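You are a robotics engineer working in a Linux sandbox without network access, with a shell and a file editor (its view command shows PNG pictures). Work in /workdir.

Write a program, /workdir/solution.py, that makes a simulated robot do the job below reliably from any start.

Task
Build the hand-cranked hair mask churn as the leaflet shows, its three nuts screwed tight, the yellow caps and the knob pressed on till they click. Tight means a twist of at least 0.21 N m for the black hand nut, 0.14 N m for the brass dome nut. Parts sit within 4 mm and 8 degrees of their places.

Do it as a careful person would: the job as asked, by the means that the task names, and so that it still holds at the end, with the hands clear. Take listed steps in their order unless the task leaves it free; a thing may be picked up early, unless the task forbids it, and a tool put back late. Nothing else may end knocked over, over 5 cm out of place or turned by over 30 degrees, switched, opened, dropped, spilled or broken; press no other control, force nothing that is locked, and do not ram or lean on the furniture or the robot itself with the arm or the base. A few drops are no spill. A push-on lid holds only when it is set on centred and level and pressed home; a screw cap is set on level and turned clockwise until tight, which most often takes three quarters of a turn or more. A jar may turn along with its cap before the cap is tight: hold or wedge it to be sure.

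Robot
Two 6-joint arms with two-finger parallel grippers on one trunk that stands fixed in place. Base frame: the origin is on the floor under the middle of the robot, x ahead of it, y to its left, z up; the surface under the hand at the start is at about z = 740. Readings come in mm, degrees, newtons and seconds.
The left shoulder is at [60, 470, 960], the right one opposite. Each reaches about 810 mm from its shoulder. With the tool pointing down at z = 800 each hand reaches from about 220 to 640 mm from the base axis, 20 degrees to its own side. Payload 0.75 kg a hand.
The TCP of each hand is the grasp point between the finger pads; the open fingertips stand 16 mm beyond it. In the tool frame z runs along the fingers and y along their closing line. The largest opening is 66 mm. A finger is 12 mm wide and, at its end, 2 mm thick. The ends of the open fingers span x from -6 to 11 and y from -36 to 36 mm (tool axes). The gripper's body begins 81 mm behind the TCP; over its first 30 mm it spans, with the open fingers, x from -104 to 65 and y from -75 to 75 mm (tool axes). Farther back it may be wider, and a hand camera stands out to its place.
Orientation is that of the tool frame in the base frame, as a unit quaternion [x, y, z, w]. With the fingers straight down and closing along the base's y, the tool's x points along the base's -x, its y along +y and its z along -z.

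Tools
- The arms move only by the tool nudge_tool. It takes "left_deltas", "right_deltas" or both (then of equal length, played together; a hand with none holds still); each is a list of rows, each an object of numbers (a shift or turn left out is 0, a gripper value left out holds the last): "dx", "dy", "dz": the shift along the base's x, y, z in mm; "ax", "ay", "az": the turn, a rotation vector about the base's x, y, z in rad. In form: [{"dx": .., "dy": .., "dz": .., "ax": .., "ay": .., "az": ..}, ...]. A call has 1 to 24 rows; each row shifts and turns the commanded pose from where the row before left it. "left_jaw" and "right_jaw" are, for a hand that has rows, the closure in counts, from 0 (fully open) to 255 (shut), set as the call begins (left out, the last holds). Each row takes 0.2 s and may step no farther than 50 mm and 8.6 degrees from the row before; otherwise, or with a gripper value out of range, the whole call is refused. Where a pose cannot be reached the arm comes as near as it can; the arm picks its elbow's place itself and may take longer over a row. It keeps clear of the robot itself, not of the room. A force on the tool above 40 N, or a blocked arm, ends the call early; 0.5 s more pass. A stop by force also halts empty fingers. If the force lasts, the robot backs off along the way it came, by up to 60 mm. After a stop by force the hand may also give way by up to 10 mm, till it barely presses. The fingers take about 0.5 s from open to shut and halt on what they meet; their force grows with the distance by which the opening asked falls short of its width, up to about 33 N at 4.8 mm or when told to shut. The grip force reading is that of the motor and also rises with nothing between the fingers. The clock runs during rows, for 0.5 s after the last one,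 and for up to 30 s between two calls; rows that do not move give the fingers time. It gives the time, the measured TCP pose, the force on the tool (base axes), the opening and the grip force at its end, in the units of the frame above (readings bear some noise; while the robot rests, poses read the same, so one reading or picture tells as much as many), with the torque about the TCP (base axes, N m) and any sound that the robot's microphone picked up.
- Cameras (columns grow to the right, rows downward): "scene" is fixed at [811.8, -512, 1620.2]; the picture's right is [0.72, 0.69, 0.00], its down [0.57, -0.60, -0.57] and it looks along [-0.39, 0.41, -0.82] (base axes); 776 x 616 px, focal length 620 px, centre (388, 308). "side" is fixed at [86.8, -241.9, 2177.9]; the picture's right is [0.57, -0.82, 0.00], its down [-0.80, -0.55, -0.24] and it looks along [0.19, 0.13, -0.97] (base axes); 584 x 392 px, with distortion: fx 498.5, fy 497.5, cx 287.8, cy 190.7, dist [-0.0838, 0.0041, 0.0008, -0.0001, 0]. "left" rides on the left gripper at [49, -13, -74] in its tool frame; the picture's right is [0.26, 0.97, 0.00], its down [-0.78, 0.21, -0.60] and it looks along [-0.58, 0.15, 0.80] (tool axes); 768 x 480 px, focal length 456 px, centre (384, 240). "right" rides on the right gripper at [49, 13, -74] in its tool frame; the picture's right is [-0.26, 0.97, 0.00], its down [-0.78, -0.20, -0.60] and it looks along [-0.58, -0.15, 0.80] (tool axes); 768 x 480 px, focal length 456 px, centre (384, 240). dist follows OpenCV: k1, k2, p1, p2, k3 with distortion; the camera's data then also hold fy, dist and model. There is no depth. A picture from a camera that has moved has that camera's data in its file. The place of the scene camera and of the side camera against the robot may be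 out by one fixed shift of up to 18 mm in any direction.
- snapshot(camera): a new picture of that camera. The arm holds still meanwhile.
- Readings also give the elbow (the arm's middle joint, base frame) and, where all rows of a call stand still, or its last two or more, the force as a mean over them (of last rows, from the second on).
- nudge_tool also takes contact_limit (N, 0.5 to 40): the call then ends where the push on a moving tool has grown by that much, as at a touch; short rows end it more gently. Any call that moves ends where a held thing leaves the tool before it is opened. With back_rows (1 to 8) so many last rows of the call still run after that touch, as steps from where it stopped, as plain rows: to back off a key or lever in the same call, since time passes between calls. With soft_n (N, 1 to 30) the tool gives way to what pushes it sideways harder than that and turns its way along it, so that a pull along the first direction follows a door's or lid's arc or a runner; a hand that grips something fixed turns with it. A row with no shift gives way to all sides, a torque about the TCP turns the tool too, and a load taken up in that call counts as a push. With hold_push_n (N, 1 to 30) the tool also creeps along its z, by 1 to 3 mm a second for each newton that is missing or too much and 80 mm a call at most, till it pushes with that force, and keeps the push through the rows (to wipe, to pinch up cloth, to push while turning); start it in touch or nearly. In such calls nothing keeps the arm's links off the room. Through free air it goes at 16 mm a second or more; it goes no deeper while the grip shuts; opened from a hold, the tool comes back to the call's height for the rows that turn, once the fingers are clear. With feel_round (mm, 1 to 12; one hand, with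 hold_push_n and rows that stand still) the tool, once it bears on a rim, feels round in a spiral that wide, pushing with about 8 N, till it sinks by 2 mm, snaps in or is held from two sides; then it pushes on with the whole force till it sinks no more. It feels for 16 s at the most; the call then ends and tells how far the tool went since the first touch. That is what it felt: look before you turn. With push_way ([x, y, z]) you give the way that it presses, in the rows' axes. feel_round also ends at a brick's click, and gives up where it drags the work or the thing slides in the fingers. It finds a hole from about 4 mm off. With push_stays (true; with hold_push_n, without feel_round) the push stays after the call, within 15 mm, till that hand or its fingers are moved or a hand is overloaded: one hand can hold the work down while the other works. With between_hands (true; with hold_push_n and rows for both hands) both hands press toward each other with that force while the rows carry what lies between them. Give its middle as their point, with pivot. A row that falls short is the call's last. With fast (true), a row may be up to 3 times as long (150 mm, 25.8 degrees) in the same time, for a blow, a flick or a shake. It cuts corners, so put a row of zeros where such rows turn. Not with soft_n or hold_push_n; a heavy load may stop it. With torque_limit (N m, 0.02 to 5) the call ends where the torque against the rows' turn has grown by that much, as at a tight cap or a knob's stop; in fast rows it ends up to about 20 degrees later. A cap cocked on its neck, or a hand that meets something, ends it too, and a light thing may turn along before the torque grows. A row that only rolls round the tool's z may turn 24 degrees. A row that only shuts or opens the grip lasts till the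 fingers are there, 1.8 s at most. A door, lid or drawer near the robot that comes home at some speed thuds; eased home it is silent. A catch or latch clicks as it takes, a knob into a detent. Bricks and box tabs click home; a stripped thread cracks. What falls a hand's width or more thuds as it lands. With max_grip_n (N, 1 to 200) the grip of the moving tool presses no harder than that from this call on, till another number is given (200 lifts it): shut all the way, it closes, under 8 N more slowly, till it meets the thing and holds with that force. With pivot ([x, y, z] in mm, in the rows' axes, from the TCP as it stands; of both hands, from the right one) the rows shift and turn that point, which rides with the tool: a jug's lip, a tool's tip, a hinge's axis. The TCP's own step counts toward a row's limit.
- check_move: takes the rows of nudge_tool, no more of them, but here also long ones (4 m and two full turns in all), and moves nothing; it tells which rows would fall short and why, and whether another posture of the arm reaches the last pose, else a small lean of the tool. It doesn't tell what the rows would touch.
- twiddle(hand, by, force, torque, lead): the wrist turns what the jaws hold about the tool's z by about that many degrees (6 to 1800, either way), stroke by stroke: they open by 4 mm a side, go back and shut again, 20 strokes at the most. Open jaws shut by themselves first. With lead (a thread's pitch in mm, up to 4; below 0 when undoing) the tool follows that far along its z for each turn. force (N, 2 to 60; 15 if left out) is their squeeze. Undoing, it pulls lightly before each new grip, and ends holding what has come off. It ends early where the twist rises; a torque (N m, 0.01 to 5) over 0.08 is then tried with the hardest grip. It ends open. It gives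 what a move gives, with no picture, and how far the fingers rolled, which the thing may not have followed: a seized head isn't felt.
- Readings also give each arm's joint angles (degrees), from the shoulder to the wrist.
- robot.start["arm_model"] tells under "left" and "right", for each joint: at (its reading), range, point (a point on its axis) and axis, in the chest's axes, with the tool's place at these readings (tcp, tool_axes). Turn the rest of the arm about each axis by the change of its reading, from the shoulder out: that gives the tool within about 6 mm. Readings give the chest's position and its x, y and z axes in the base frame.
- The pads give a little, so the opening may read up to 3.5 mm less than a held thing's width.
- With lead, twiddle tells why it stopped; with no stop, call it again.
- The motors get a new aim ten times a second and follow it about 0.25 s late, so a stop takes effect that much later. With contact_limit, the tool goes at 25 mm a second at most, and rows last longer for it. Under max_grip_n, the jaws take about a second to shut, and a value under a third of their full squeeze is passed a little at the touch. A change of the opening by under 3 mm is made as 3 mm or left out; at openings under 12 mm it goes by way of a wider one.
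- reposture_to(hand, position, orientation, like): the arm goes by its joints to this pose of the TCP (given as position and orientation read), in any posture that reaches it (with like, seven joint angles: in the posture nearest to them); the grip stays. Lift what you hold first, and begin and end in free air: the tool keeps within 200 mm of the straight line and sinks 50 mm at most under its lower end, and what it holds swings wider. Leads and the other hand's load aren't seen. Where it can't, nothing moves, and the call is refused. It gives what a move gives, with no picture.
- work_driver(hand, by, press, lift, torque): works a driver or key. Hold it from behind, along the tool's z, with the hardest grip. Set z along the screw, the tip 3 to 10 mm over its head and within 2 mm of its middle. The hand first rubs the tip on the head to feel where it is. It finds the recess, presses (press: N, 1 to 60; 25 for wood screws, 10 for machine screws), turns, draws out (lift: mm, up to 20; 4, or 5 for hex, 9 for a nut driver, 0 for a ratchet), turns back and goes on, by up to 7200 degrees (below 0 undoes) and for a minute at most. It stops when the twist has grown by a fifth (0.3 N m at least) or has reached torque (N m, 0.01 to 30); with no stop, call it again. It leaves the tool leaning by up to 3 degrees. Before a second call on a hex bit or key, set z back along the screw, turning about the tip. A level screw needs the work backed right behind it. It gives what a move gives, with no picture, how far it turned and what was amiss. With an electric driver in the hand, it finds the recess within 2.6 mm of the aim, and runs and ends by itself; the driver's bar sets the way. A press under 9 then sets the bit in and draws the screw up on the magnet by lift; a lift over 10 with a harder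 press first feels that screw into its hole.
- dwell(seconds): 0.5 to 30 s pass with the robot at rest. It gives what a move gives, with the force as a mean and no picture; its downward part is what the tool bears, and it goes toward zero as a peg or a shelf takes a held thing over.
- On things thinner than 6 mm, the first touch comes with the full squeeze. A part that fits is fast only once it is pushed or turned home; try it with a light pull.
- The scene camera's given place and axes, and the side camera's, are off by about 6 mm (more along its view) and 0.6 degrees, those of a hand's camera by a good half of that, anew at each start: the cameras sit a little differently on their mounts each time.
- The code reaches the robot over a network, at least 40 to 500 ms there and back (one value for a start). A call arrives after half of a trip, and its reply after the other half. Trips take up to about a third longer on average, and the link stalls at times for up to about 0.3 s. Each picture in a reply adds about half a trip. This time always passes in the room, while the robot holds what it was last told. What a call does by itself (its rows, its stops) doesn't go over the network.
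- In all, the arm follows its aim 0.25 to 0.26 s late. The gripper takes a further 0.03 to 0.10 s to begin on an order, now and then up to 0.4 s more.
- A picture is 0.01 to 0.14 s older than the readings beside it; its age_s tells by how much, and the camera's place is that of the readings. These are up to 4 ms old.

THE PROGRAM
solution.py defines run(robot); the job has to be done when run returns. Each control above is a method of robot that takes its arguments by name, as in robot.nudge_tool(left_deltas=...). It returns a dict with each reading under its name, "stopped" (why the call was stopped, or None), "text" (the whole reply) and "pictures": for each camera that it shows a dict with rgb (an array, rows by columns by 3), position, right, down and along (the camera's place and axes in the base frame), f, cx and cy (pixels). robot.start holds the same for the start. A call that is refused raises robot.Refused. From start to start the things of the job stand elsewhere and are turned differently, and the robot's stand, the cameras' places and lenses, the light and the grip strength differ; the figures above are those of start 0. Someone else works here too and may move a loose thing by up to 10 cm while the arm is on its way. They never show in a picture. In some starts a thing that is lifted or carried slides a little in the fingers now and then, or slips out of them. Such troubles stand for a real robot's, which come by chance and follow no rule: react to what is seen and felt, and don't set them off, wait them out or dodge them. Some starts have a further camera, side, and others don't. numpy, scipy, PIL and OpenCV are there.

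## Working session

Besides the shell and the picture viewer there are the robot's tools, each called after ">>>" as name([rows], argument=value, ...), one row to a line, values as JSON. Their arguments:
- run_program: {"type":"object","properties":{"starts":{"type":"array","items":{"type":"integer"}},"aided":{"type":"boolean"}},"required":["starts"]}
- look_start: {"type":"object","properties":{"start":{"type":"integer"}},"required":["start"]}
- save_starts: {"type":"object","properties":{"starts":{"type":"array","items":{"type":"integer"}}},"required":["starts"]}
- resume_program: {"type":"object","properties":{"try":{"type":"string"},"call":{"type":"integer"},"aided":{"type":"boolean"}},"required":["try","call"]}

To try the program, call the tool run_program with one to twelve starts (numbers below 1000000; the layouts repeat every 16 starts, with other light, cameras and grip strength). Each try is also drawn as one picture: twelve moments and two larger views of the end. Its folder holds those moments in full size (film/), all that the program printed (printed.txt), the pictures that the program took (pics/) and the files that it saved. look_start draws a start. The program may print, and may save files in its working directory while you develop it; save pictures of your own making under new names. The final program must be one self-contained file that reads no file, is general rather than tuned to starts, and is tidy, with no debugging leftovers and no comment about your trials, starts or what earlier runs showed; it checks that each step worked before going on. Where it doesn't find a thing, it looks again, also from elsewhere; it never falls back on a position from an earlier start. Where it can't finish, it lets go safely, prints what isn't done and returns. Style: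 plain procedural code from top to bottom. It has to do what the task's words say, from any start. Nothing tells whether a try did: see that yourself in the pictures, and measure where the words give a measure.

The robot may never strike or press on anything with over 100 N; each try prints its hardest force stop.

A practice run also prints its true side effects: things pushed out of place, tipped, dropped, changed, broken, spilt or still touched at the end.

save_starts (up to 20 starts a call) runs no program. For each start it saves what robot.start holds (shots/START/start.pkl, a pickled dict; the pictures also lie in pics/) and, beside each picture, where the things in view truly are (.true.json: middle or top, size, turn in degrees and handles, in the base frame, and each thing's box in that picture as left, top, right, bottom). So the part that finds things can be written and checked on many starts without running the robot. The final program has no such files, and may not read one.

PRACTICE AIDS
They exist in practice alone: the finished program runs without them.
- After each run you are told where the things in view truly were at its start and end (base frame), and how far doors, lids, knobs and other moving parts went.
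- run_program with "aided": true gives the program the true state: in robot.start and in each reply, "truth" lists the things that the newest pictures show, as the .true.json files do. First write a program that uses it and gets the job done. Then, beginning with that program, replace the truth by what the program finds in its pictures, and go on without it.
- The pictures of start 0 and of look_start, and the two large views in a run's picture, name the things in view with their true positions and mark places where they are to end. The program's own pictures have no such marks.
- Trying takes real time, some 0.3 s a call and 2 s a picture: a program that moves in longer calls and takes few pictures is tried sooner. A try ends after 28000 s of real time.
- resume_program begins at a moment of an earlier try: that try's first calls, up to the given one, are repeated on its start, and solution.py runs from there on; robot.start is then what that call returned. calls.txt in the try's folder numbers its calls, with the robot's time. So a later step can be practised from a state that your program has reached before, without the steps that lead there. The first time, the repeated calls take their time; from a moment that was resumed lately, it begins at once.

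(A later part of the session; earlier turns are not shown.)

```bash
cd /workdir && cat src/sa*.py src/sb*.py
```

```text
# ---------------------------------------------------------------- building

# The leaflet's steps: the kind of part, its seat on the base (x, y, z, yaw in degrees), the kind of part that it goes on,
# and how far above its seat it meets that.
STEPS = (('pot', (25, 0, 18, 0), 'base', 5), ('bar', (25, 0, 21.7, 0), 'base', 66),
         ('paddle', (5, 0, 34, 0), 'bar', 28), ('paddle', (45, 0, 34, 0), 'bar', 28),
         ('sleeve', (-105, 0, 18, 0), 'base', 102), ('sleeve', (105, 0, 18, 0), 'base', 102),
         ('bridge', (0, 0, 100, 0), 'base', 37),
         ('nut', (105, 0, 108, 0), 'base', 12), ('nut', (-105, 0, 108, 0), 'base', 12),
         ('collar', (-45, 0, 108, 0), 'base', 63), ('bush', (5, 0, 101.5, 0), 'paddle', 33), ('bush', (45, 0, 101.5, 0), 'paddle', 33),
         ('gear', (5, 0, 116, 90), 'paddle', 21), ('gear', (45, 0, 116, 0), 'paddle', 21),
         ('cap', (5, 0, 129, 0), 'paddle', 8), ('cap', (45, 0, 129, 0), 'paddle', 8),
         ('big gear', (-45, 0, 116, 0), 'base', 55), ('crank', (-45, 0, 150, 90), 'big gear', 21),
         ('dome nut', (-45, 0, 162, 0), 'base', 9), ('knob', (-45, 45, 159, 0), 'crank', 17))
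# How far above their seats squares or teeth meet, and the steps in degrees by which the part is turned there till it drops in.
TURNS = {'gear': (13, 6), 'big gear': (12, 4), 'crank': (10, 4)}
# The levels just above those at which the parts that pass over the paddles meet their holes.
SECOND_ENTRY = {'bridge': 24, 'bush': 9.5}
# The twist to which nuts are tightened, how far above their seats their threads begin, and how far the wrist swings to either side.
TIGHT, THREAD, SWING = {'nut': .3, 'dome nut': .22}, 7, 150 * DEG
# The light grip with which nuts are run down, and the twist at which they count as snug.
RUNNING = {'nut': (12, .12), 'dome nut': (19, .1)}


def nearest_built(name, seat):
    return min((key for key in built() if things[key]['name'] == name), key=lambda key: norm((things[key]['seat'] - seat)[:3, 3]))


def goal_on(host, seat):
    """Where a seat is, going by where the part is that carries it."""
    return things[host]['T'] @ inverse(things[host]['seat']) @ seat


def plan_step(name, seat, rise):
    """The cheapest way to bring a loose part of a kind to a seat: its cost, its legs and the part's key."""
    goals = turned(things['base']['T'] @ seat, KINDS[name]['period'])
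    tilts = np.zeros(1) if name in TIGHT else np.arange(-50, 51, 5)
    plans = [(*plan_fetch(key, part['T'], goals, rise, tilts), key) for key, part in things.items()
             if part['name'] == name and key not in built()]
    return min(plans, key=lambda plan: plan[0])


def bring_within_reach(name, seat, rise):
    """Slides the base towards one arm where that makes a step much easier; gives the plan for the step."""
    start, plan, gain = things['base']['T'], plan_step(name, seat, rise), 1.5 if name in TIGHT else 4.5
    best = plan[0] - gain, None
    for hand in SIDE if max(leg[0] for leg in plan[1]) > gain + 1 else ():
        site = base_site([seat[:3, 3] + 10 * UP], [hand])
        if norm(apply(site, STUD_TOPS) - apply(start, STUD_TOPS)).max() > 8 and (cost := plan_slide(site)[0]) < best[0]:
            move_churn(site @ inverse(start))
            best = min(best, (cost + plan_step(name, seat, rise)[0], site), key=lambda way: way[0])
            move_churn(start @ inverse(site))
    if best[1] is None:
        return plan
    slide_base(best[1])
    return plan_step(name, seat, rise)


def centre_base():
    """Slides the base to where both arms reach it best."""
    points = [AXLE_TOP, *STUD_TOPS]
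    site, now = base_site(points, SIDE), stretch(things['base']['T'], points, SIDE)
    if now > 575 and stretch(site, points, SIDE) < now - 4:
        slide_base(site)


def fetch(name, seat, rise):
    """Takes up a loose part of a kind; gives the hand, and the seat turned as the part is to come on it."""
    for key in [key for key, part in things.items() if part['name'] == name and part.get('unsure')]:
        check_ends(key)
    cost, legs, key = bring_within_reach(name, seat, rise)
    if cost == np.inf:
        raise Trouble(f'no hand can bring the {key} to its place')
    for leg in legs:
        _, hand, grasp, goal = leg
        pick(key, hand, grasp)
        if leg is not legs[-1]:
            set_down(hand, goal)
    return hand, inverse(things['base']['T']) @ goal


def watch(hand):
    """Lets the free hand look at the churn and the held part, and takes the churn to lie against that part as it shows."""
    key, helper = arms[hand]['held'], other(hand)
    stud = max(apply(things['base']['T'], STUD_TOPS), key=lambda point: point[1] * SIDE[helper])
    for view in views_of(helper, [(stud, 80)], 210, 25):
        if check_churn(view):
            seen = refined([view], things[key], apart(key), [3, 3, 3, .02, .02, .02], CLOSE)
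            if seen['share'] > .4:
                move_churn(things[key]['T'] @ inverse(seen['T']))


def aim(hand, host, seat, entry):
    """Looks at the host and the held part, and lines that up just above where they meet; gives the goal."""
    arm, goal = arms[hand], goal_on(host, seat)
    blind = arm['held'] == 'bridge'
    if not blind:
        travel(hand, vantage(hand, goal @ at(0, 0, entry + 20) @ inverse(arm['grip']), apply(goal, [0, 0, entry]), 15))
        view = look(hand)
        check_grip(view)
        need_churn(view)
        check_play(view, host)
    travel(hand, goal_on(host, seat) @ at(0, 0, entry + 24) @ inverse(arm['grip']))
    for _ in range(5):
        hover(hand, goal_on(host, seat), entry + 8)
        view = look(hand)
        if not check_grip(view):
            raise Trouble(f'it is unclear how the {arm["held"]} lies in the fingers')
        if blind:
            watch(hand)
        else:
            check_churn(view, again=True)
        goal = goal_on(host, seat)
        if aside(hand, goal) < .9 and height(hand, goal) > entry + 2 and lean(inverse(goal) @ held_pose(hand)) < 1.5 * DEG:
            break
    return goal


def shift_to(hand, goal, within):
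    """Moves the held part, with what it draws along, close to a goal."""
    for _ in range(5):
        if aside(hand, goal) > within:
            go(hand, goal @ inverse(arms[hand]['grip']), rest=1)


def rub(hand, goal, level):
    """Rubs the held part, which has met a rim at a level above its goal, round in a spiral so that it can drop in."""
    spiral = [goal @ at(0, 0, level - 2.5, a) @ at(.17 * a, 0, 0, -a) for a in np.r_[np.arange(0, 12, .7), 0]]
    follow({hand: joints_for(hand, np.array(spiral) @ inverse(arms[hand]['grip']))}, touching=True)


def mesh(hand, goal, place):
    """Lowers a part with a square or teeth, turning it to and fro till it drops in, and then turns it as its place is turned."""
    arm = arms[hand]
    level, step = TURNS[things[arm['held']]['name']]
    lower(hand, goal, level + 3)
    if arm['held'] != 'big gear' and not lower(hand, goal, level - 6):
        rub(hand, goal, level)
    for count in (1, -1, 2, -2, 3, -3, 0):
        if lower(hand, goal, level - 6):
            break
        nudge(hand, UP * 4)
        go(hand, goal @ at(0, 0, level - 1, count * step * DEG) @ inverse(arm['grip']), touching=True)
    if not lower(hand, goal, level - 6) or not lower(hand, goal, .5):
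        return False
    turn_to(hand, place)
    return True


def turn_to(hand, place):
    """Turns the held part about its axis, with the gears that it drives, as its place is turned."""
    askew = wrap(heading(place) - heading(held_pose(hand)))
    if abs(askew) > 3 * DEG:
        go(hand, held_pose(hand) @ at(0, 0, 0, askew) @ inverse(arms[hand]['grip']), touching=True)


def press(hand):
    """Presses the held part home; tells whether it clicked."""
    T = arms[hand]['T']
    sounds.clear()
    for force in (24, 33, 42, 54):
        bear(hand, T, force)
        if any('snap' in sound or 'click' in sound for sound in sounds):
            return True
    return False


def settle(hand, goal, seat, entry):
    """Brings the held part from above its goal into its seat, a nut onto its thread; tells whether it got there."""
    name, place = things[arms[hand]['held']]['name'], things['base']['T'] @ seat
    end = THREAD if name in TIGHT else .5
    if not lower(hand, goal, max(entry - 6, end)):
        return False
    if name in TURNS:
        return mesh(hand, goal, place)
    if name in SECOND_ENTRY:
        goal = place if name == 'bush' else goal
        lower(hand, goal, SECOND_ENTRY[name])
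        shift_to(hand, goal @ at(0, 0, SECOND_ENTRY[name]), .9)
    if name == 'bush' and not lower(hand, goal, end):
        rub(hand, goal, 6.5)
    if not lower(hand, goal, end):
        return False
    if name in ('cap', 'knob') and not press(hand):
        return False
    if name == 'bridge':
        bear(hand, arms[hand]['T'], 12)
    if name in ('bar', 'paddle', 'knob'):
        shift_to(hand, place @ at(0, 0, -1.5 if name == 'knob' else 1.5), 1.1)
    if name in TIGHT:
        bear(hand, arms[hand]['T'], 3)
        roll(hand, SWING, torque_limit=.15)
    return True


def clearance(key, seat):
    """How far a part is above a seat."""
    return (inverse(things['base']['T'] @ seat) @ things[key]['T'])[2, 3]


def over_nut(hand, key):
    """The upright pose in which a hand, with its wrist swung back, grips a nut."""
    T = pose(DOWN, things[key]['T'][:3, 3] + 20 * UP)
    return T @ at(0, 0, 0, -SWING - joints_for(hand, T)[5])


def tighten(hand, key, seat):
    """Turns a nut that sits on its thread with a light grip, stroke by stroke, till it is snug, and then tight with a hard grip."""
    arm, name = arms[hand], things[key]['name']
    width, snug, tight = HOLDS[name][0][4] + 9, False, False
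    for _ in range(24):
        things[key]['T'] = seated(key, seat) @ at(0, 0, np.clip(clearance(key, seat), 0, THREAD + 1))
        if norm((over_nut(hand, key) - arm['T'])[:3, 3] / [3.5, 3.5, 10]) > 1:
            travel(hand, shifted(over_nut(hand, key), UP * 22), jaw=width)
        roll(hand, -SWING)
        view = look(hand)
        need_churn(view)
        if not check_part([view], key, [1, 1, 1.5, .005, .005, .15], (0, -2.5, 2.5)):
            things[key]['lost'] = True
            raise Trouble(f'the {key} is not on its thread')
        miss = (over_nut(hand, key) - arm['T'])[:3, 3]
        if norm(miss[:2]) > 2.2 or abs(miss[2]) > 2.7 or lean(arm['T']) < 178 * DEG:
            close_in(hand, over_nut(hand, key), width)
        set_jaw(hand, 0, max_grip_n=200 if snug else RUNNING[name][0])
        if snug:
            tight = arm['width'] > width - 12 and not roll(hand, arm['q'][5] + 35 * DEG, pace=1.5, torque_limit=TIGHT[name])
        nearly = clearance(key, seat) < .5
        snug = not snug and not roll(hand, 0 if nearly else SWING, pace=10 if nearly else 16, torque_limit=RUNNING[name][1])
        set_jaw(hand, width)
        if tight:
            return
    raise Trouble(f'the {key} does not get tight')


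def verify(hand, key, seat):
    """Looks, from several sides if need be, whether a part that was let go sits in its seat, and enters it as built."""
    near, seen = arms[hand]['T'], None
    for spin in (0, -35, 35):
        things[key].update(T=seated(key, seat), seat=None)
        part = things[key]
        travel(hand, vantage(hand, twist(np.r_[0, 0, 0, UP * spin * DEG], middle(part)) @ near, middle(part), min(part['size'], 40)), jaw=66)
        view = look(hand)
        part['seat'] = seat
        check_churn(view)
        if check_part([view], key, [2, 2, 1.5, .015, .015, .06], (0, -2.5, 3, 6)) and things[key]['share'] > .45:
            seen = things[key]['T']
            off = inverse(seated(key, seat)) @ seen
            if off[2, 3] < 3 and norm(off[:2, 3]) < 4 and lean(off) < 6 * DEG:
                snap(key)
                for movable in {key, 'crank'} & {*built()}:
                    check_play(view, movable)
                return
    things[key].update(lost=seen is None, seat=None)
    if seen is not None:
        things[key].update(T=seen, placed=things[key]['placed'] if part['name'] in TIGHT else None)
    raise Trouble(f'the {key} does not sit in its place')


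def put_on(name, seat, host, entry):
    """Fetches a part and leaves it in its seat; gives the hand, the part's key and the seat turned as the part is."""
    hand, seat = fetch(name, seat, entry + 25)
    key = arms[hand]['held']
    for x, y in ((0, 0), (0, 0), (1.2, 0), (-1.2, 0), (0, 1.2), (0, -1.2)):
        goal = aim(hand, host, seat @ at(x, y, 0), entry) @ at(-x, -y, 0)
        if settle(hand, goal, seat, entry):
            let_go(hand)
            return hand, key, seat
        nudge(hand, UP * (entry + 15 - height(hand, goal)), pace=8)
    raise Trouble(f'the {key} does not go into its place')


def install(name, place, host_name, entry):
    """Does one step of the leaflet; a part that was placed in an earlier attempt is only tightened and looked at."""
    seat = at(*place[:3], place[3] * DEG)
    host = nearest_built(host_name, seat)
    started = [part['placed'] for key, part in things.items() if part.get('placed') and key not in built()]
    hand, key, seat = started[0] if started else put_on(name, seat, host, entry)
    things[key]['placed'] = hand, key, seat
    park(other(hand))
    if name in TIGHT:
        tighten(hand, key, seat)
    verify(hand, key, seat)
    if name == 'bush':
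        snap(host)


def plan_halt(hand):
    """A free place on the table where a hand can lay down what it holds, or else the place that it came from."""
    arm = arms[hand]
    part = things[arm['held']]
    upright = [turned(spot, 0) for spot in free_spots(part, np.eye(3), [hand])]
    goals = upright if lean(held_pose(hand)) < 40 * DEG else halts(part, held_pose(hand))
    goals = np.vstack([*goals, [part['home']]])
    costs = grip_costs(hand, goals @ inverse(arm['grip']), dict(part, T=goals[0]), apart(arm['held']), 30)
    return goals[np.r_[costs[:-1], 100].argmin()]


def free_hands():
    """Stands what is held on the table, and takes both hands clear."""
    for hand, arm in arms.items():
        if arm['held']:
            set_down(hand, plan_halt(hand))
        elif arm['width'] < 60:
            set_jaw(hand, min(arm['width'] + 14, 66))
        park(hand)


def recover():
    """Frees both hands, and finds anew what is not known to be where it was."""
    if things.get('base', {}).get('lost'):
        search_churn()
    free_hands()
    for key in [key for key, part in things.items() if part.get('lost')]:
        search(key, middle(things[key]))
# ---------------------------------------------------------------- the job

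ATTEMPTS = 6


def persist(action, *arguments):
    """Tries an action again, after putting things right, when it does not work out."""
    for attempt in range(ATTEMPTS):
        try:
            if attempt:
                recover()
            return action(*arguments)
        except Trouble as trouble:
            print(f'Trouble: {trouble}.')
            reason = trouble
    raise reason


def run(robot):
    global link
    link = robot
    start_arms()
    left = list(STEPS)
    try:
        persist(survey)
        persist(centre_base)
        while left:
            persist(install, *left[0])
            del left[0]
    except Trouble as trouble:
        print(f'Giving up, since {trouble}. Not built on: {", ".join(step[0] for step in left)}.')
    for _ in range(3):
        try:
            free_hands()
            break
        except Trouble as trouble:
            print(f'Trouble: {trouble}.')
    if not left:
        print('The churn is built.')
```

```bash
cd /workdir && cat src/s7*.py src/s9*.py
```

```text
# ---------------------------------------------------------------- planning

def block(low, high, step=11.):
    axes = [np.linspace(a, b, int((b - a) / step) + 2) for a, b in zip(low, high)]
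    points = np.stack(np.meshgrid(*axes), -1).reshape(-1, 3)
    return points[((points == low) | (points == high)).any(1)]


def wireframe(corners, step):
    return np.vstack([np.linspace(a, b, int(norm(b - a) / step) + 2) for i, a in enumerate(corners) for b in corners[:i]])


def thinned(points, cell):
    return points[np.unique(np.round(points / cell), axis=0, return_index=True)[1]]


BODY = thinned(np.vstack([block([-24, -75, -115], [24, 75, -81]), block([-35, -35, -240], [35, 35, -81]),
                          block([-104, -28, -135], [-30, 28, -84]), block([24, -25, -98], [66, 25, -70])]), 8)
CLAW = np.vstack([FINGER, thinned(wireframe(FINGER, 2), 4), thinned(wireframe(KNUCKLE, 4), 8)])
MAP_CORNER, MAP_CELL = np.array([0., -800.]), 2.
MAP = np.stack(np.meshgrid(np.arange(450), np.arange(800), indexing='ij'), -1) * MAP_CELL + MAP_CORNER
# The ribs and pegs of the mat, on which parts are laid out.
HOLDERS = kind('holders', 'mat', [solid(box(8, 58, u, 103), 0, 8) for u in (-90, 90)] +
               [solid(circle(4, u, v), 0, 30) for u, v in ((200, 28), (275, 28), (350, 48), (350, 113))])
# The front edge (x, z) of the shelf that carries the arms, and the balls round the hand (centre, radius) that have to clear it.
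SHELF, GUARDS = (144, 834), np.array([[0, 38, -55, 81], [0, -38, -55, 81], [-144, 0, -110, 35], [0, 0, -118, 108]])
REACH = 588.
TILTS = np.r_[-170:-50:10, -50:90:5, 90:181:10]
PARK = {hand: pose(DOWN, [290, 400 * side, 1040]) for hand, side in SIDE.items()}
# Where a kind is gripped: x, y, height of the fingertips, how far they reach past its axis, width, step of the closing direction.
HOLDS = {'base': [(x, 0, z, 6, 8, 15) for x in (105, -105) for z in (40, 70, 95, 110.5)],
         'pot': [(0, y, 42, 10, 3, 15) for y in (52.5, -52.5)],
         'bar': [(x, 0, 22, 9, 6, 15) for x in (20, -20)],
         'paddle': [(0, 0, 62, 8, 12, 15)],
         'sleeve': [(0, 0, 58, 10, 20, 15)],
         'bridge': [(x, 0, -2, 6, 50, 180) for x in (-5, -15, 5, 15)],
         'nut': [(0, 0, z, 5, 29, 15) for z in (4, 6)],
         'collar': [(0, 0, z, 3, 24, 15) for z in (1, 3)],
         'bush': [(0, 0, z, 3, 28, 15) for z in (7, 9)],
         'gear': [(0, 0, z, 4, 47, 36) for z in (2, 4)],
         'cap': [(0, 0, z, 5, 18, 15) for z in (2, 4)],
         'big gear': [(0, 0, 16, 8, 24, 15)],
         'crank': [(0, 0, z, 4, 32, 15) for z in (1, 3)],
         'knob': [(0, 0, 12, 6, 22, 15)],
         'dome nut': [(0, 0, z, 6, 24, 15) for z in (3, 6)]}
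failed_grips = []


def grasps(name, tilts):
    """The tool's poses in a part's frame at which it can be gripped, and a cost for each. A tilt above 0 lowers the camera."""
    found, costs = [], []
    for x, y, low, past, _, step in HOLDS[name]:
        yaws = np.arange(0, 360, step) + 90 * (name == 'gear')
        tilt, yaw = (a.ravel() * DEG for a in np.meshgrid(tilts, yaws))
        R = rot_y(-tilt) @ DOWN
        rise, tall = past * np.abs(np.cos(tilt)) + 5 * np.abs(np.sin(tilt)), KINDS[name]['height']
        centre = np.outer(np.where((np.abs(tilt) > 100 * DEG) & (tall < 20), tall - rise - 1.5, low + rise), UP) + [0, y, 0]
        found.append(pose(rot_z(yaw), [x, 0, 0]) @ pose(R, centre - R @ [3 * ('nut' not in name), 0, 15.5 - past]))
        costs.append(np.abs(tilt / DEG - 12) / 30 + .5 * (low > HOLDS[name][0][2]) + np.abs(x - HOLDS[name][0][0]) / 30 * (name == 'bridge'))
    return np.vstack(found), np.concatenate(costs)


def opening(name):
    return min(max(HOLDS[name][0][4] + 12, 18), 59)


def cells(points):
    index = np.round((points[..., :2] - MAP_CORNER) / MAP_CELL).astype(int)
    return np.clip(index[..., 0], 0, MAP.shape[0] - 1), np.clip(index[..., 1], 0, MAP.shape[1] - 1)


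def heights(parts):
    """A map of the heights of the table, the leaflet, the wall and some parts."""
    if 'mat' not in things:
        return np.full(MAP.shape[:2], MAT + 122, np.float32)
    x, y = np.moveaxis(MAP - things['mat']['T'][:2, 3], -1, 0)
    H = np.where((x > 260) | (x < -230), TABLE + 50, floor(MAP))
    H = np.where((x > 195) & (np.abs(y) < 270), TABLE + 30 + 1.3 * (x - 195), H)
    H = np.float32(np.where(y < -622, 2000, np.where(MAP[..., 0] < SHELF[0] + 30, SHELF[1] + 30, H)))
    shapes = []
    for part in (*parts, dict(HOLDERS, T=things['mat']['T'])):
        for s in part['solids'] * (part['name'] != 'mat'):
            rim = s['rod'] if 'rod' in s else [np.r_[p, z] for p in s['outline']['p'][::2] for z in (s['z0'], s['z1'])]
            points = apply(part['T'], np.array(rim))
            shapes.append((points[:, 2].max(), points, 'rod' in s or any(hole.get('r', 0) > 30 for hole in s['holes'])))
    drawn = np.zeros_like(H)
    for top, points, hollow in sorted(shapes, key=lambda shape: shape[0]):
        hull = cv2.convexHull(np.int32((points[:, 1::-1] - MAP_CORNER[::-1]) / MAP_CELL * 16))
        if hollow:
            cv2.polylines(drawn, [hull], True, top, 1, shift=4)
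        else:
            cv2.fillConvexPoly(drawn, hull, top, shift=4)
    return np.maximum(H, drawn)


def grown(H, margin):
    size = 2 * round(margin / MAP_CELL) + 1
    return cv2.dilate(H, cv2.getStructuringElement(cv2.MORPH_ELLIPSE, (size, size)))


def headroom(H, T, points):
    """For each pose, how far the lowest of some points that ride with it lies above a map of heights."""
    W = apply(T, points)
    return (W[..., 2] - H[cells(W)]).min(-1)


def strain(hand, T, reach=REACH):
    """How awkward tool poses are for an arm; infinite where it cannot take them."""
    q = joints_for(hand, T) / DEG
    wrist = norm(apply(inverse(arms[hand]['stand']) @ T, [0, 0, -HAND]) - SHOULDER[hand])
    clear = (norm(np.maximum(apply(T, GUARDS[:, :3])[..., ::2] - SHELF, 0)) > GUARDS[:, 3]).all(-1)
    able = (clear & (wrist < reach) & (wrist > 230) & (q[..., 1] < 67) & (q[..., 2] < 160) & (np.abs(q[..., 3]) < 115) &
            (q[..., 4] > 14) & (q[..., 4] < 118) & (np.abs(q[..., 5]) < 162) & (T[..., 2, 2] < -.05))
    cost = ((np.maximum(wrist - 535, 0) / 35) ** 2 + (q[..., 3] / 70) ** 2 + (q[..., 5] / 110) ** 2 +
            (np.maximum(45 - q[..., 4], 0) / 20) ** 2)
    return np.where(able, cost, np.inf)


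def grip_costs(hand, T, part, others, rise):
    """What it costs to grip a part among others with the tool at each of the poses T, and to go up from there by rise."""
    _, first, same = np.unique(np.round(T.reshape(-1, 16) @ np.sqrt(np.arange(16)), 5), return_index=True, return_inverse=True)
    T = T[first]
    cost = np.maximum(strain(hand, T), strain(hand, shifted(T, UP * rise), REACH + 8) - 1.5)
    for failed in failed_grips:
        cost += 3 * (norm(T[:, :3, 3] - failed[:3, 3]) < 25) * ((T[:, :3, :3] * failed[:3, :3]).sum((1, 2)) > 2.7)
    able = np.flatnonzero(np.isfinite(cost))
    fingers = np.vstack(finger_corners(CLAW, opening(part['name'])))
    around, every = heights(others), heights([*others, part])
    for H, points, least, penalty in ((grown(every, 2), fingers, 0, np.inf), (grown(every, 8), BODY, 5, np.inf),
                                      (grown(around, 5), fingers, -.1, 1.), (grown(around, 16), BODY, 14, .7)):
        for batch in np.array_split(able, len(able) // 400 + 1):
            cost[batch] += np.where(headroom(H, T[batch], points) < least, penalty, 0)
        able = able[np.isfinite(cost[able])]
    return cost[same]


def apart(key):
    return [part for name, part in things.items() if name != key]


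def turned(T, period):
    """The poses that look like T for a part with this period."""
    return T @ pose(rot_z(np.arange(0, 360, period or 15) * DEG), np.zeros(3))


def plan_grip(key, start, goals, rise, tilts=TILTS):
    """The cost, hand and grasp that best take a part from its pose start to one of some goals, and that goal."""
    part, best = things[key], (np.inf,)
    G, own = grasps(part['name'], tilts)
    for hand in SIDE:
        cost = own + grip_costs(hand, start @ G, dict(part, T=start), apart(key), 50)
        able = np.flatnonzero(np.isfinite(cost))
        if len(able):
            T = (goals[:, None] @ G[able]).reshape(-1, 4, 4)
            total = cost[able] + 1.5 * grip_costs(hand, T, dict(part, T=goals[0]), apart(key), rise).reshape(len(goals), -1)
            i, j = np.unravel_index(total.argmin(), total.shape)
            best = min(best, (total[i, j], hand, G[able[j]], goals[i]), key=lambda plan: plan[0])
    return best


def outer_points(hand, width=0):
    """Points on the outside of a hand, opened at least to a width, and of what it holds, in the tool's frame."""
    arm = arms[hand]
    points = [BODY, *finger_corners(CLAW[::3], max(arm['width'], width))]
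    if arm['held']:
        points.append(apply(arm['grip'], thinned(np.vstack([things[arm['held']]['skin'] * [1, k, 1] for k in (1, .6, .2)]), 4)))
    return np.vstack(points)


def ways(hand, start, end):
    """The ways between two poses, the shortest first: how far they rise at either end, and the poses that they pass between."""
    found = []
    for up, down in np.ndindex(7, 7):
        ends = [shifted(start, UP * up * 25), shifted(end, UP * down * 25)]
        top = max(T[2, 3] for T in ends)
        near = [shifted(T, 120 * unit((SHOULDER[hand] - T[:3, 3]) * [1, 1, 0]) + UP * (top - T[2, 3])) for T in ends]
        able = np.isfinite(strain(hand, np.array(ends + near), REACH + 9)) | [up == 0, down == 0, False, False]
        found += [(up + down + cost, up, down, [ends[0], *detour, ends[1]]) for cost, detour, usable in (
            (0, [], True), (4, near[:1], able[2]), (4, near[1:], able[3]), (5, [shifted(PARK[hand], [70, -200 * SIDE[hand], 0])], True),
            (7, near, able[2] and able[3])) if usable and able[0] and able[1]]
    return [way[1:] for way in sorted(found, key=lambda way: way[0])]


def clearest_way(hand, T, points):
    """The shortest way to a pose on which some points of a hand keep well clear of everything, or else the clearest way."""
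    tops, choice = heights(apart(arms[hand]['held'])), ways(hand, arms[hand]['T'], T)
    for margin in (14, 6):
        H, best = grown(tops, margin), (0, None)
        for way in choice:
            q = joints_for(hand, np.array(way[2]))
            samples = np.vstack([np.linspace(a, b, int(np.abs(b - a).max() / (2.5 * DEG)) + 2) for a, b in zip(q, q[1:])])
            room = headroom(H, np.array([tool_at(hand, sample) for sample in samples]), points).min()
            if room > 16:
                return way
            best = max(best, (room, way), key=lambda found: found[0])
        if best[1]:
            return best[1]
    raise Trouble(f'the {hand} hand has no clear way')


def travel(hand, T, jaw=None):
    """Takes a hand, with what it holds, to a pose: straight up, across where that clears everything, and straight down."""
    held = arms[hand]['held']
    up, down, poses = clearest_way(hand, T, outer_points(hand, jaw or 0))
    if up:
        go(hand, poses[0], pace=20)
    follow({hand: joints_for(hand, np.array(poses[1:]))}, pace=24 if held else 36, rest=1, jaw=None if held else jaw)
    if down:
        follow({hand: [joints_for(hand, poses[-1]), *straight(hand, poses[-1], T)]}, pace=20, rest=1)


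def park(hand):
    if norm(arms[hand]['T'][:3, 3] - PARK[hand][:3, 3]) > 15:
        travel(hand, PARK[hand])


def other(hand):
    return 'left' if hand == 'right' else 'right'


def sighting(hand, point, yaw, distance, least):
    """The pose, leaning by least degrees or what the reach asks, from which a hand's camera sees a point from about a distance."""
    outwards = unit(np.r_[point[:2] - SHOULDER[hand][:2], 0])
    R = np.array([turn(np.cross(outwards, UP) * tilt * DEG) for tilt in range(least, 60, 5)]) @ rot_z(-SIDE[hand] * yaw * DEG) @ DOWN
    H = grown(heights(list(things.values())), 14)
    for more in (0, 30, 60):
        T = pose(R, point - R @ apply(MOUNT[hand], (distance + more) * unit(np.array([0, -.2, 1]))))
        able = np.flatnonzero((strain(hand, T) < 4) & (headroom(H, T, outer_points(hand, 66)) > 16))
        if len(able):
            return T[able[0]]
    return None


def vantage(hand, near, point, radius):
    """The pose, close to near and turned like it if it can be, from which a hand's camera best sees what lies round a point."""
    arm, H = arms[hand], grown(heights(apart(arms[hand]['held'])), 14)
    rays = unit(np.array([(u, v, 1) for u in (0, -.2, .2, -.4, .4) for v in (-.1, -.25)]))
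    distances = np.repeat(np.arange(110, 260, 20.) + radius, len(rays))
    tipping = np.cross(unit(np.r_[point[:2] - SHOULDER[hand][:2], 0]), UP)
    for yaw, tip in sorted(((yaw, tip) for yaw in range(-90, 91, 30) for tip in range(-30, 31, 15)), key=lambda a: np.hypot(a[0], 1.5 * a[1])):
        R = turn(tipping * tip * DEG) @ rot_z(yaw * DEG) @ near[:3, :3]
        T = pose(R, point - apply(arm['mount'], np.tile(rays, (8, 1)) * distances[:, None]) @ R.T)
        able = np.flatnonzero((headroom(H, T, outer_points(hand, 66 * (not arm['held']))) > 16) & np.isfinite(strain(hand, T)))
        if len(able):
            break
    else:
        raise Trouble(f'the {hand} hand has no place to look from')
    ring = point + np.c_[circle(radius)['p'][::3], np.ones(len(circle(radius)['p'][::3]))]
    view = dict(T=arm['mount'], tool=np.eye(4), f=456, centre=np.array([384, 240]), image=np.zeros((480, 768)))
    mask_fingers(view, arm['width'] if arm['held'] else 66)
    costs = []
    for i in able:
        shown, eye = in_picture(view, project(view, apply(inverse(T[i]), ring))), apply(T[i], arm['mount'][:3, 3])
        for key, part in things.items():
            back = inverse(T[i] @ arm['grip'] if key == arm['held'] else part['T'])
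            if key == arm['held'] or (part.get('seat') is not None and norm(middle(part) - point) < 150):
                shown &= ~hidden(part['solids'], apply(back, ring), apply(back, eye))
        below = in_picture(view, project(view, apply(inverse(T[i]), [[*point[:2], max(point[2] - 50, MAT)]])))[0]
        costs.append(distances[i] + 250 * (1 - shown.mean()) - 70 * below + 3 * (i % len(rays)) + .5 * norm(T[i, :3, 3] - near[:3, 3]))
    return T[able[np.argmin(costs)]]
# ---------------------------------------------------------------- moving the churn within reach

STUD_TOPS, AXLE_TOP = [(-105, 0, 120), (105, 0, 120)], (-45, 0, 171)


def stretch(T, points, hands):
    """For poses of the base, the longest way from the nearest shoulder to the wrist of an upright hand over one of some points."""
    wrists = apply(T, np.array(points) + [0, 0, HAND + 20])
    return np.min([norm(wrists - SHOULDER[hand]) for hand in hands], 0).max(-1)


def between(A, B, share):
    return twist(share * untwist(B @ inverse(A), A[:3, 3]), A[:3, 3]) @ A


def base_site(points, hands):
    """The pose to which the base can be slid, clear of the loose parts, that brings some of its points best within reach."""
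    T = things['base']['T']
    H = grown(heights([part for key, part in things.items() if key not in built()]), 6)
    if 'bridge' not in built():
        H = np.maximum(H, heights([dict(things['bridge'], solids=[solid(box(130, 82), 0, 8)])]))
    blocked = ((H > MAT + 1) | (floor(MAP) < MAT)) & (np.abs((MAP - T[:2, 3]) @ T[:2, :2]) > [127, 67]).any(-1)
    sole = thinned(block([-125, -65, 0], [125, 65, 0], 9), 1)
    askew = wrap(heading(T) - heading(things['mat']['T']), np.pi)
    turns = [0, -askew / 2, -askew, -askew - 10 * DEG, -askew + 10 * DEG]
    moves = np.stack(np.meshgrid(np.arange(-120, 41, 4.), np.arange(-300, 301, 4.), turns), -1).reshape(-1, 3)

    def along(moves, t):
        return pose(rot_z(heading(T) + t * moves[:, 2]), T[:3, 3] + t * moves * [1, 1, 0])

    ends = along(moves, 1)
    far = np.max([np.minimum(*(stretch(ends, [top], [hand]) for top in STUD_TOPS)) for hand in SIDE], 0)
    cost = np.maximum(stretch(ends, points, hands), 562) + .2 * np.maximum(far - 650, 0)
    moves = moves[np.argsort(cost + .03 * norm(moves[:, :2]) + 40 * np.abs(askew + moves[:, 2]))]
    for batch in np.array_split(moves, len(moves) // 500):
        for t in np.linspace(1, 0, 12, endpoint=False):
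            batch = batch[~blocked[cells(apply(along(batch, t), sole))].any(1)]
        if len(batch):
            return along(batch, 1)[0]
    return T


def plan_slide(goal):
    """What it costs to slide the base to a goal, and for each hand the part and the grasp: a stud, or the nut on it."""
    start, total, grips = things['base']['T'], 0, {}
    for hand, side in SIDE.items():
        stud = max(apply(start, STUD_TOPS), key=lambda point: side * point[1])
        key = next((key for key in ('nut', 'nut 2') if key in built() and norm(middle(things[key]) - stud) < 20), 'base')
        G, own = grasps(things[key]['name'], np.arange(-10, 51, 5))
        T = things[key]['T'] @ G
        cost = own + np.where(norm(T[:, :2, 3] - stud[:2]) < 30, 0, np.inf) + grip_costs(hand, T, things[key], apart(key), 40)
        move_churn(goal @ inverse(start))
        cost += grip_costs(hand, things[key]['T'] @ G, things[key], apart(key), 40)
        move_churn(start @ inverse(goal))
        total += cost.min() / 4
        grips[hand] = key, G[cost.argmin()]
    return total, grips


def carry_base(stages):
    """Lifts the base, which both hands hold, just off the mat, takes it through stages of motions, and sets it down."""
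    tools, lag = {hand: arms[hand]['T'] for hand in SIDE}, dict(left=4 * UP, right=4 * UP)
    for motions in stages:
        for _ in range(3):
            aims = {hand: shifted(motions @ tools[hand], 6 * UP) for hand in SIDE}
            through = follow({hand: joints_for(hand, shifted(aims[hand], lag[hand])) for hand in SIDE}, rest=2, touching=True, may_stop=True)
            miss = {hand: (aims[hand][-1] - arms[hand]['T'])[:3, 3] for hand in SIDE}
            if not through or max(map(norm, miss.values())) < 3:
                break
            motions, lag = motions[-1:], {hand: lag[hand] + .7 * miss[hand] for hand in SIDE}
    ends = {hand: shifted(arms[hand]['T'], UP * (tools[hand] - arms[hand]['T'])[2, 3]) for hand in SIDE}
    follow({hand: [joints_for(hand, ends[hand])] for hand in SIDE}, pace=3, rest=1, may_stop=True)
    return tools


def slide_base(goal):
    """Moves the base to a goal with both hands."""
    cost, grips = plan_slide(goal)
    if cost == np.inf:
        raise Trouble('the base cannot be gripped')
    park('right')
    for hand, (key, grasp) in grips.items():
        T = things[key]['T'] @ grasp
        travel(hand, vantage(hand, T, T[:3, 3], 20), jaw=66)
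        need_churn(look(hand))
        close_in(hand, things[key]['T'] @ grasp, opening(things[key]['name']))
    send({hand: [row([0])] for hand in SIDE}, jaw=0, max_grip_n=200)
    if any(abs(arms[hand]['width'] + 1 - HOLDS[things[key]['name']][0][4]) > 3.2 for hand, (key, _) in grips.items()):
        raise Trouble('the base is not between the fingers')
    start = things['base']['T']
    count = int(norm(apply(goal, STUD_TOPS) - apply(start, STUD_TOPS)).max() / 6) + 2
    motions = np.array([between(start, goal, k / count) @ inverse(start) for k in range(count + 1)])
    tools = carry_base([motions[:1], motions[1:]])
    was, now = (np.array([T[:3, 3] * [1, 1, 0] for T in poses]) for poses in (tools.values(), [arms[hand]['T'] for hand in SIDE]))
    angle = np.arctan2(*(now[0] - now[1])[1::-1]) - np.arctan2(*(was[0] - was[1])[1::-1])
    move_churn(twist(np.r_[(now - was).mean(0), UP * angle], was.mean(0)))
    for hand, (key, _) in grips.items():
        set_jaw(hand, opening(things[key]['name']) + 6)
    for hand in SIDE:
        T = arms[hand]['T']
        travel(hand, vantage(hand, T, T[:3, 3], 20), jaw=66)
        check_churn(look(hand))
```

```bash
cd /workdir && cat dev/hook.py dev/hook1.py dev/hook2.py dev/x20.py dev/s.sh dev/l.sh dev/t_stat.py; python3 dev/t_stat.py 036_start17 036_start19 033_start5 033_start12
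```

```text
import pickle as _pickle, time as _time
from PIL import Image as _Image
np.set_printoptions(linewidth=220, suppress=True, precision=1)
LOG = []
TAG = ['']
CALLS = [0]
LAST = {}
TRUTH, TRUTH_AT = [], [0]
def log(*a):
    with open('log.txt', 'a') as f: print(CALLS[0], *a, file=f)
def say(*a):
    log(*a); print(CALLS[0], *a)
class Counted:
    def __init__(self, r): self.r, self.start, self.Refused = r, r.start, r.Refused
    def __getattr__(self, name):
        def call(**kw):
            rep = getattr(self.r, name)(**kw); CALLS[0] += 1
            if rep.get('truth'): TRUTH[:] = rep['truth'] if isinstance(rep['truth'], list) else rep['truth']['things']; TRUTH_AT[0] = CALLS[0]
            if name != 'snapshot':
                LAST.update(rep)
                hs = [h for h in SIDE if h + '_deltas' in kw or kw.get('hand') == h] or list(SIDE)
                opts = {k: (len(v) if k.endswith('deltas') else v) for k, v in kw.items()}
                extra = [l for l in rep['text'].split('\n') if not l.startswith(('left_', 'right_', 'chest', 'clock', 'left joints', 'right joints', 'stops so far', 'stopped in'))]
                log(' ', name, opts, f"t={rep['clock']:.0f}", *[f"{h[0]} p={np.array(rep[h + '_position'])} F={np.array(rep[h + '_contact_force'])} w={rep[h + '_width']} g={rep[h + '_grasp_force']}" for h in hs], rep['stopped'] or '', ' '.join(extra)[:600])
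            return rep
        return call
_make_view = make_view
def make_view(hand, picture):
    v = _make_view(hand, picture); a = arms[hand]; v['n'] = len(LOG); v['call'] = CALLS[0]
    LOG.append(dict(hand=hand, read=a['q'].copy(), width=a['width'], tag=TAG[0], errors=a['errors'].copy(), mount=a['mount'].copy(), slack=a['slack'].copy(), call=CALLS[0], state=state()))
    _pickle.dump(LOG, open('looks.pkl', 'wb'))
    return v
def state():
    return dict(things={k: {a: (b.copy() if a == 'T' else b) for a, b in p.items() if a == 'name' or a not in KINDS[p['name']]} for k, p in things.items()}, arms={h: dict(a) for h, a in arms.items()}, calls=CALLS[0])
def save(tag):
    _pickle.dump(state(), open(f"state_{tag.replace(' ', '_')}.pkl", 'wb')); say('saved', tag, f"t={LAST.get('clock', 0):.0f}")
def load(path):
    s = _pickle.load(open('/workdir/runs/' + path, 'rb')); things.update({k: dict(KINDS[p['name']], **p) for k, p in s['things'].items()}); arms.update(s['arms']); CALLS[0] = s['calls']
def begin(r):
    global link
    link = Counted(r)
def show(v, tag, keys=None):
    im = ((np.clip(v['image'], 0, 255) / 255.) ** .7 * 255).astype(np.uint8); ps = [p for p in things.values()]
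    for k, p in things.items():
        if k != 'mat' and (keys is None or k in keys):
            for u in outline(v, p, ps)['uv'][::2]: cv2.circle(im, tuple(np.round(u * 8).astype(int)), 5, (255, 0, 255), -1, cv2.LINE_AA, 3)
    cv2.putText(im, f"{v['call']} {tag}", (5, 20), 0, .6, (255, 255, 0), 2)
    _Image.fromarray(im).save(f"v{v['call']:04d}.jpg", quality=88)
def rel(A, B):
    """A against B: shift and turn in degrees"""
    return f"{A[:3, 3] - B[:3, 3]} {turn_vector(A[:3, :3] @ B[:3, :3].T) / DEG}"
TRUE_NAME = {'base': 'churn base', 'pot': 'enamel pot', 'bar': 'pivot bar', 'paddle': 'wire paddle', 'sleeve': 'black sleeve', 'bush': 'brass bush', 'gear': 'small gear', 'bridge': 'green bridge', 'collar': 'steel collar', 'big gear': 'big gear', 'crank': 'crank arm', 'cap': 'yellow shaft cap', 'nut': 'hand nut', 'dome nut': 'dome', 'knob': 'knob'}
TRUE_BASE = []
def truly(key):
    """true middle of a part in the true base's frame, beside my estimate in my base's frame"""
    b = [t for t in TRUTH if t['name'] == 'churn base']
    if b: TRUE_BASE[:] = b
    p = things[key]; mine = inverse(things['base']['T']) @ p['T']; m = apply(mine, p['middle'])
    text = f"mine {m} yaw {heading(mine) / DEG:.1f} tilt {lean(mine) / DEG:.1f}"
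    if not TRUE_BASE: return text
    b = TRUE_BASE[0]; B = inverse(at(b['centre'][0], b['centre'][1], 748, (b['yaw'] + 180) * DEG))
    ts = [t for t in TRUTH if TRUE_NAME.get(p['name'], p['name'].split()[-1]) in t['name']]
    if not ts: return text
    t = min(ts, key=lambda t: norm(apply(B, t['centre']) - m))
    return text + f" true {apply(B, t['centre'])} yaw {wrap(t['yaw'] - b['yaw'], 360):.1f} tilt {t.get('tilt')} z {np.array(t.get('foot_top_z', [0, 0])) - 748}"
def wrap_fn(name, after, before=lambda *a, **k: None):
    f = globals()[name]
    def g(*a, **k):
        s = before(*a, **k); r = f(*a, **k); after(s, r, *a, **k); return r
    globals()[name] = g
def tilt_of(G): return round(np.degrees(np.arctan2(-G[2, 0], -G[2, 2])))
def _a(_, r, *a, **k): LAST['fit'] = (round(r[1], 2), r[2])
wrap_fn('fit', _a)
def _a(T, ok, views, key, spread, *_, **__): log('part', key, ok, round(things[key].get('share', 0), 2), rel(things[key]['T'], T), 'at', (inverse(things['base']['T']) @ things[key]['T'])[:3, 3], 'tool', (inverse(things[key]['T']) @ views[-1]['tool'])[:3, 3]); show(views[-1], 'part ' + key)
wrap_fn('check_part', _a, lambda views, key, spread, *_, **__: things[key]['T'])
def _a(G, s, view): log('grip', s, LAST.get('fit'), rel(arms[view['hand']]['grip'], G)); show(view, 'grip')
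wrap_fn('check_grip', _a, lambda view: arms[view['hand']]['grip'])
def _a(T, s, view, again=False): log('churn', s, LAST.get('fit'), rel(things['base']['T'], T), 'z', round(things['base']['T'][2, 3] - MAT, 1)); show(view, 'churn')
wrap_fn('check_churn', _a, lambda view, again=False: things['base']['T'])
def _a(_, r, *a): log('plan', r[2], things['base']['T'][:2, 3], round(r[0], 1), [(l[1], round(l[0], 1), 'tilt', tilt_of(l[2]), l[3][:3, 3]) for l in r[1] if len(l) > 1])
wrap_fn('plan_step', _a)
def off(hand, goal): return (inverse(goal) @ held_pose(hand))[:3, 3]
def _a(_, r, hand, goal, level): log('lower', round(level, 1), r, off(hand, goal), arms[hand]['force'])
wrap_fn('lower', _a)
def _a(_, r, hand, goal, level): log('hover', round(level, 1), off(hand, goal))
wrap_fn('hover', _a)
def _a(_, r, hand, key, seat): log('verify', key, round(things[key].get('share', 0), 2), truly(key))
wrap_fn('verify', _a)
def _a(_, goal, hand, host, seat, entry):
    key = arms[hand]['held']; things[key]['T'] = held_pose(hand); log('aimed', key, hand, off(hand, goal), truly(key), '| host', truly(host) if host != 'base' else '', '| cam', (inverse(things['base']['T']) @ arms[hand]['T'] @ arms[hand]['mount'])[:3, 3] - (inverse(things['base']['T']) @ held_pose(hand))[:3, 3])
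wrap_fn('aim', _a)
def _a(q, r, hand, to, **k): log('roll', round((arms[hand]['q'][5] - q[5]) / DEG, 1), (arms[hand]['q'] - q)[:5] / DEG, 'M', LAST[hand + '_moment'], 'tilt', round(180 - lean(arms[hand]['T']) / DEG, 1), r)
wrap_fn('roll', _a, lambda hand, to, **k: arms[hand]['q'])
def where(hand): return (inverse(things['base']['T']) @ held_pose(hand))[:3, 3]
def _a(s, r, hand, T, force): log('bear', force, where(hand), arms[hand]['force'])
wrap_fn('bear', _a)
def _a(s, r, hand, goal, within): log('shifted', off(hand, goal))
wrap_fn('shift_to', _a)
def _a(T, r, hand): log('watch', rel(things['base']['T'], T))
wrap_fn('watch', _a, lambda hand: things['base']['T'])
def _a(T, r, goal): log('slid', T[:3, 3], goal[:3, 3], things['base']['T'][:3, 3], round(stretch(things['base']['T'], STUD_TOPS, SIDE)), round(stretch(things['base']['T'], [AXLE_TOP], SIDE)))
wrap_fn('slide_base', _a, lambda goal: things['base']['T'])
def _a(T, r, key, near): say('found', key, round(things[key]['score'], 2), middle(things[key]), 'tilt', round(lean(things[key]['T']) / DEG), 'was', near)
wrap_fn('search', _a)
ATTEMPTS = 4
def _a(_, r, hand, goal, level): log('rub', off(hand, goal), arms[hand]['force'])
wrap_fn('rub', _a)
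def _a(_, r, views, part, others):
    if part['name'] in ('cap', 'knob', 'dome nut'): log('wrong way', part['name'], round(r, 2), len(views))
wrap_fn('wrong_way_round', _a)
_run, _print = run, print
def print(*a, **k):
    if 'file' in k: return _print(*a, **k)
    if not isinstance(a[0], int): log('PRINT', *a); a = (CALLS[0], *a)
    _print(*a)
def _a(_, r): log({k: round(float(p.get('score', 0)), 2) for k, p in things.items()}); TAG[0] = ''; _pickle.dump(state(), open('state_survey.pkl', 'wb'))
wrap_fn('survey', _a, lambda: TAG.__setitem__(0, 'survey'))
def _a(_, r, *s): log('DONE', STEPS.index(s), s[0], f"t={LAST.get('clock', 0):.0f}", _time.strftime('%H:%M')); _pickle.dump(state(), open(f'state_{STEPS.index(s)}.pkl', 'wb'))
wrap_fn('install', _a)
def run(r):
    _run(Counted(r))
# short log: no plain moves
sh /workdir/dev/l.sh $1 ${2:-0} ${3:-99999} 2000 | sed -E 's/np.float64//g; s/array//g; s/stopped in row ([0-9]+) \([a-z]+ hand\): /STOP\1 /g; s/; the commanded pose[^S]*//g; s/the force on the tool changed by as much as was asked/contact/g' | grep -v -E '^[0-9]+ \{(left|right): [0-9]+(, (left|right)_jaw: [0-9]+)?\} .* g=[0-9.]+ $' | cut -c1-${4:-200}
sed -E 's/nudge_tool //; s/_deltas//g; s/\x27//g; s/ +/ /g' /workdir/runs/$1*/log.txt | awk -v a=${2:-0} -v b=${3:-99999} '$1>=a && $1<=b' | cut -c1-${4:-230}
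import re,sys,glob
for r in sys.argv[1:]:
    r=glob.glob('/workdir/runs/'+r+'*')[0]; out=[]; aims=fails=hov=0; fmax=0; last=0; fat=0; stops=0
    for l in open(r+'/log.txt'):
        if ' aimed ' in l: aims+=1
        if ' hover ' in l: hov+=1
        if re.match(r'\d+ lower \S+ False',l): fails+=1
        if 'passed its limit' in l: stops+=1
        for m in re.finditer(r'F=\[(.+?)\]',l):
            f=sum(float(x)**2 for x in m.group(1).split())**.5
            if f>fmax: fmax,fat=f,l.split()[0]
        m=re.match(r'(\d+) DONE (\d+) (.+?) t=',l)
        if m:
            n=int(m.group(1)); out.append(f"{m.group(3)[:4]}:{n-last}"+(f" a{aims}" if aims>1 else '')+(f" f{fails}" if fails else '')+(f" F{fmax:.0f}@{fat}" if fmax>20 and m.group(3) not in('cap','knob') else '')+(f" S{stops}" if stops else '')); last=n; aims=fails=hov=fmax=stops=0
    print(r.split('/')[-1],' | '.join(out))
036_start17 pot:95 | bar:44 | padd:30 | padd:27 | slee:50 | slee:39 | brid:84 a2 f1 | nut:88 | nut:105 | coll:29 | bush:34 | bush:30 | gear:27 | gear:45 | cap:57 a3 S7 | cap:150 a7 f6 | big :175 a5 f34 F25@945 | cran:25 | dome:100 | knob:27
036_start19 pot:95 | bar:64 F20@111 | padd:29 | padd:33 | slee:43 | slee:50 | brid:142 a3 f2
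033_start5 pot:94 | bar:32 | padd:31 | padd:26 | slee:52 | slee:41 | brid:32 | nut:147 a2 f1 | nut:98 | coll:29 | bush:33 | bush:25 | gear:30 | gear:52 | cap:28 | cap:29 | big :31 | cran:88 | dome:164 a3 f2 | knob:312 a19 f19
033_start12 pot:94 | bar:41 | padd:33 | padd:32 | slee:55 | slee:39 | brid:114 a5 f4 | nut:126 | nut:96 | coll:31 | bush:34 | bush:31 | gear:27 | gear:61 a2 f1 | cap:33 | cap:28 | big :52 | cran:55 a2 | dome:127 a2 f1 | knob:76
```

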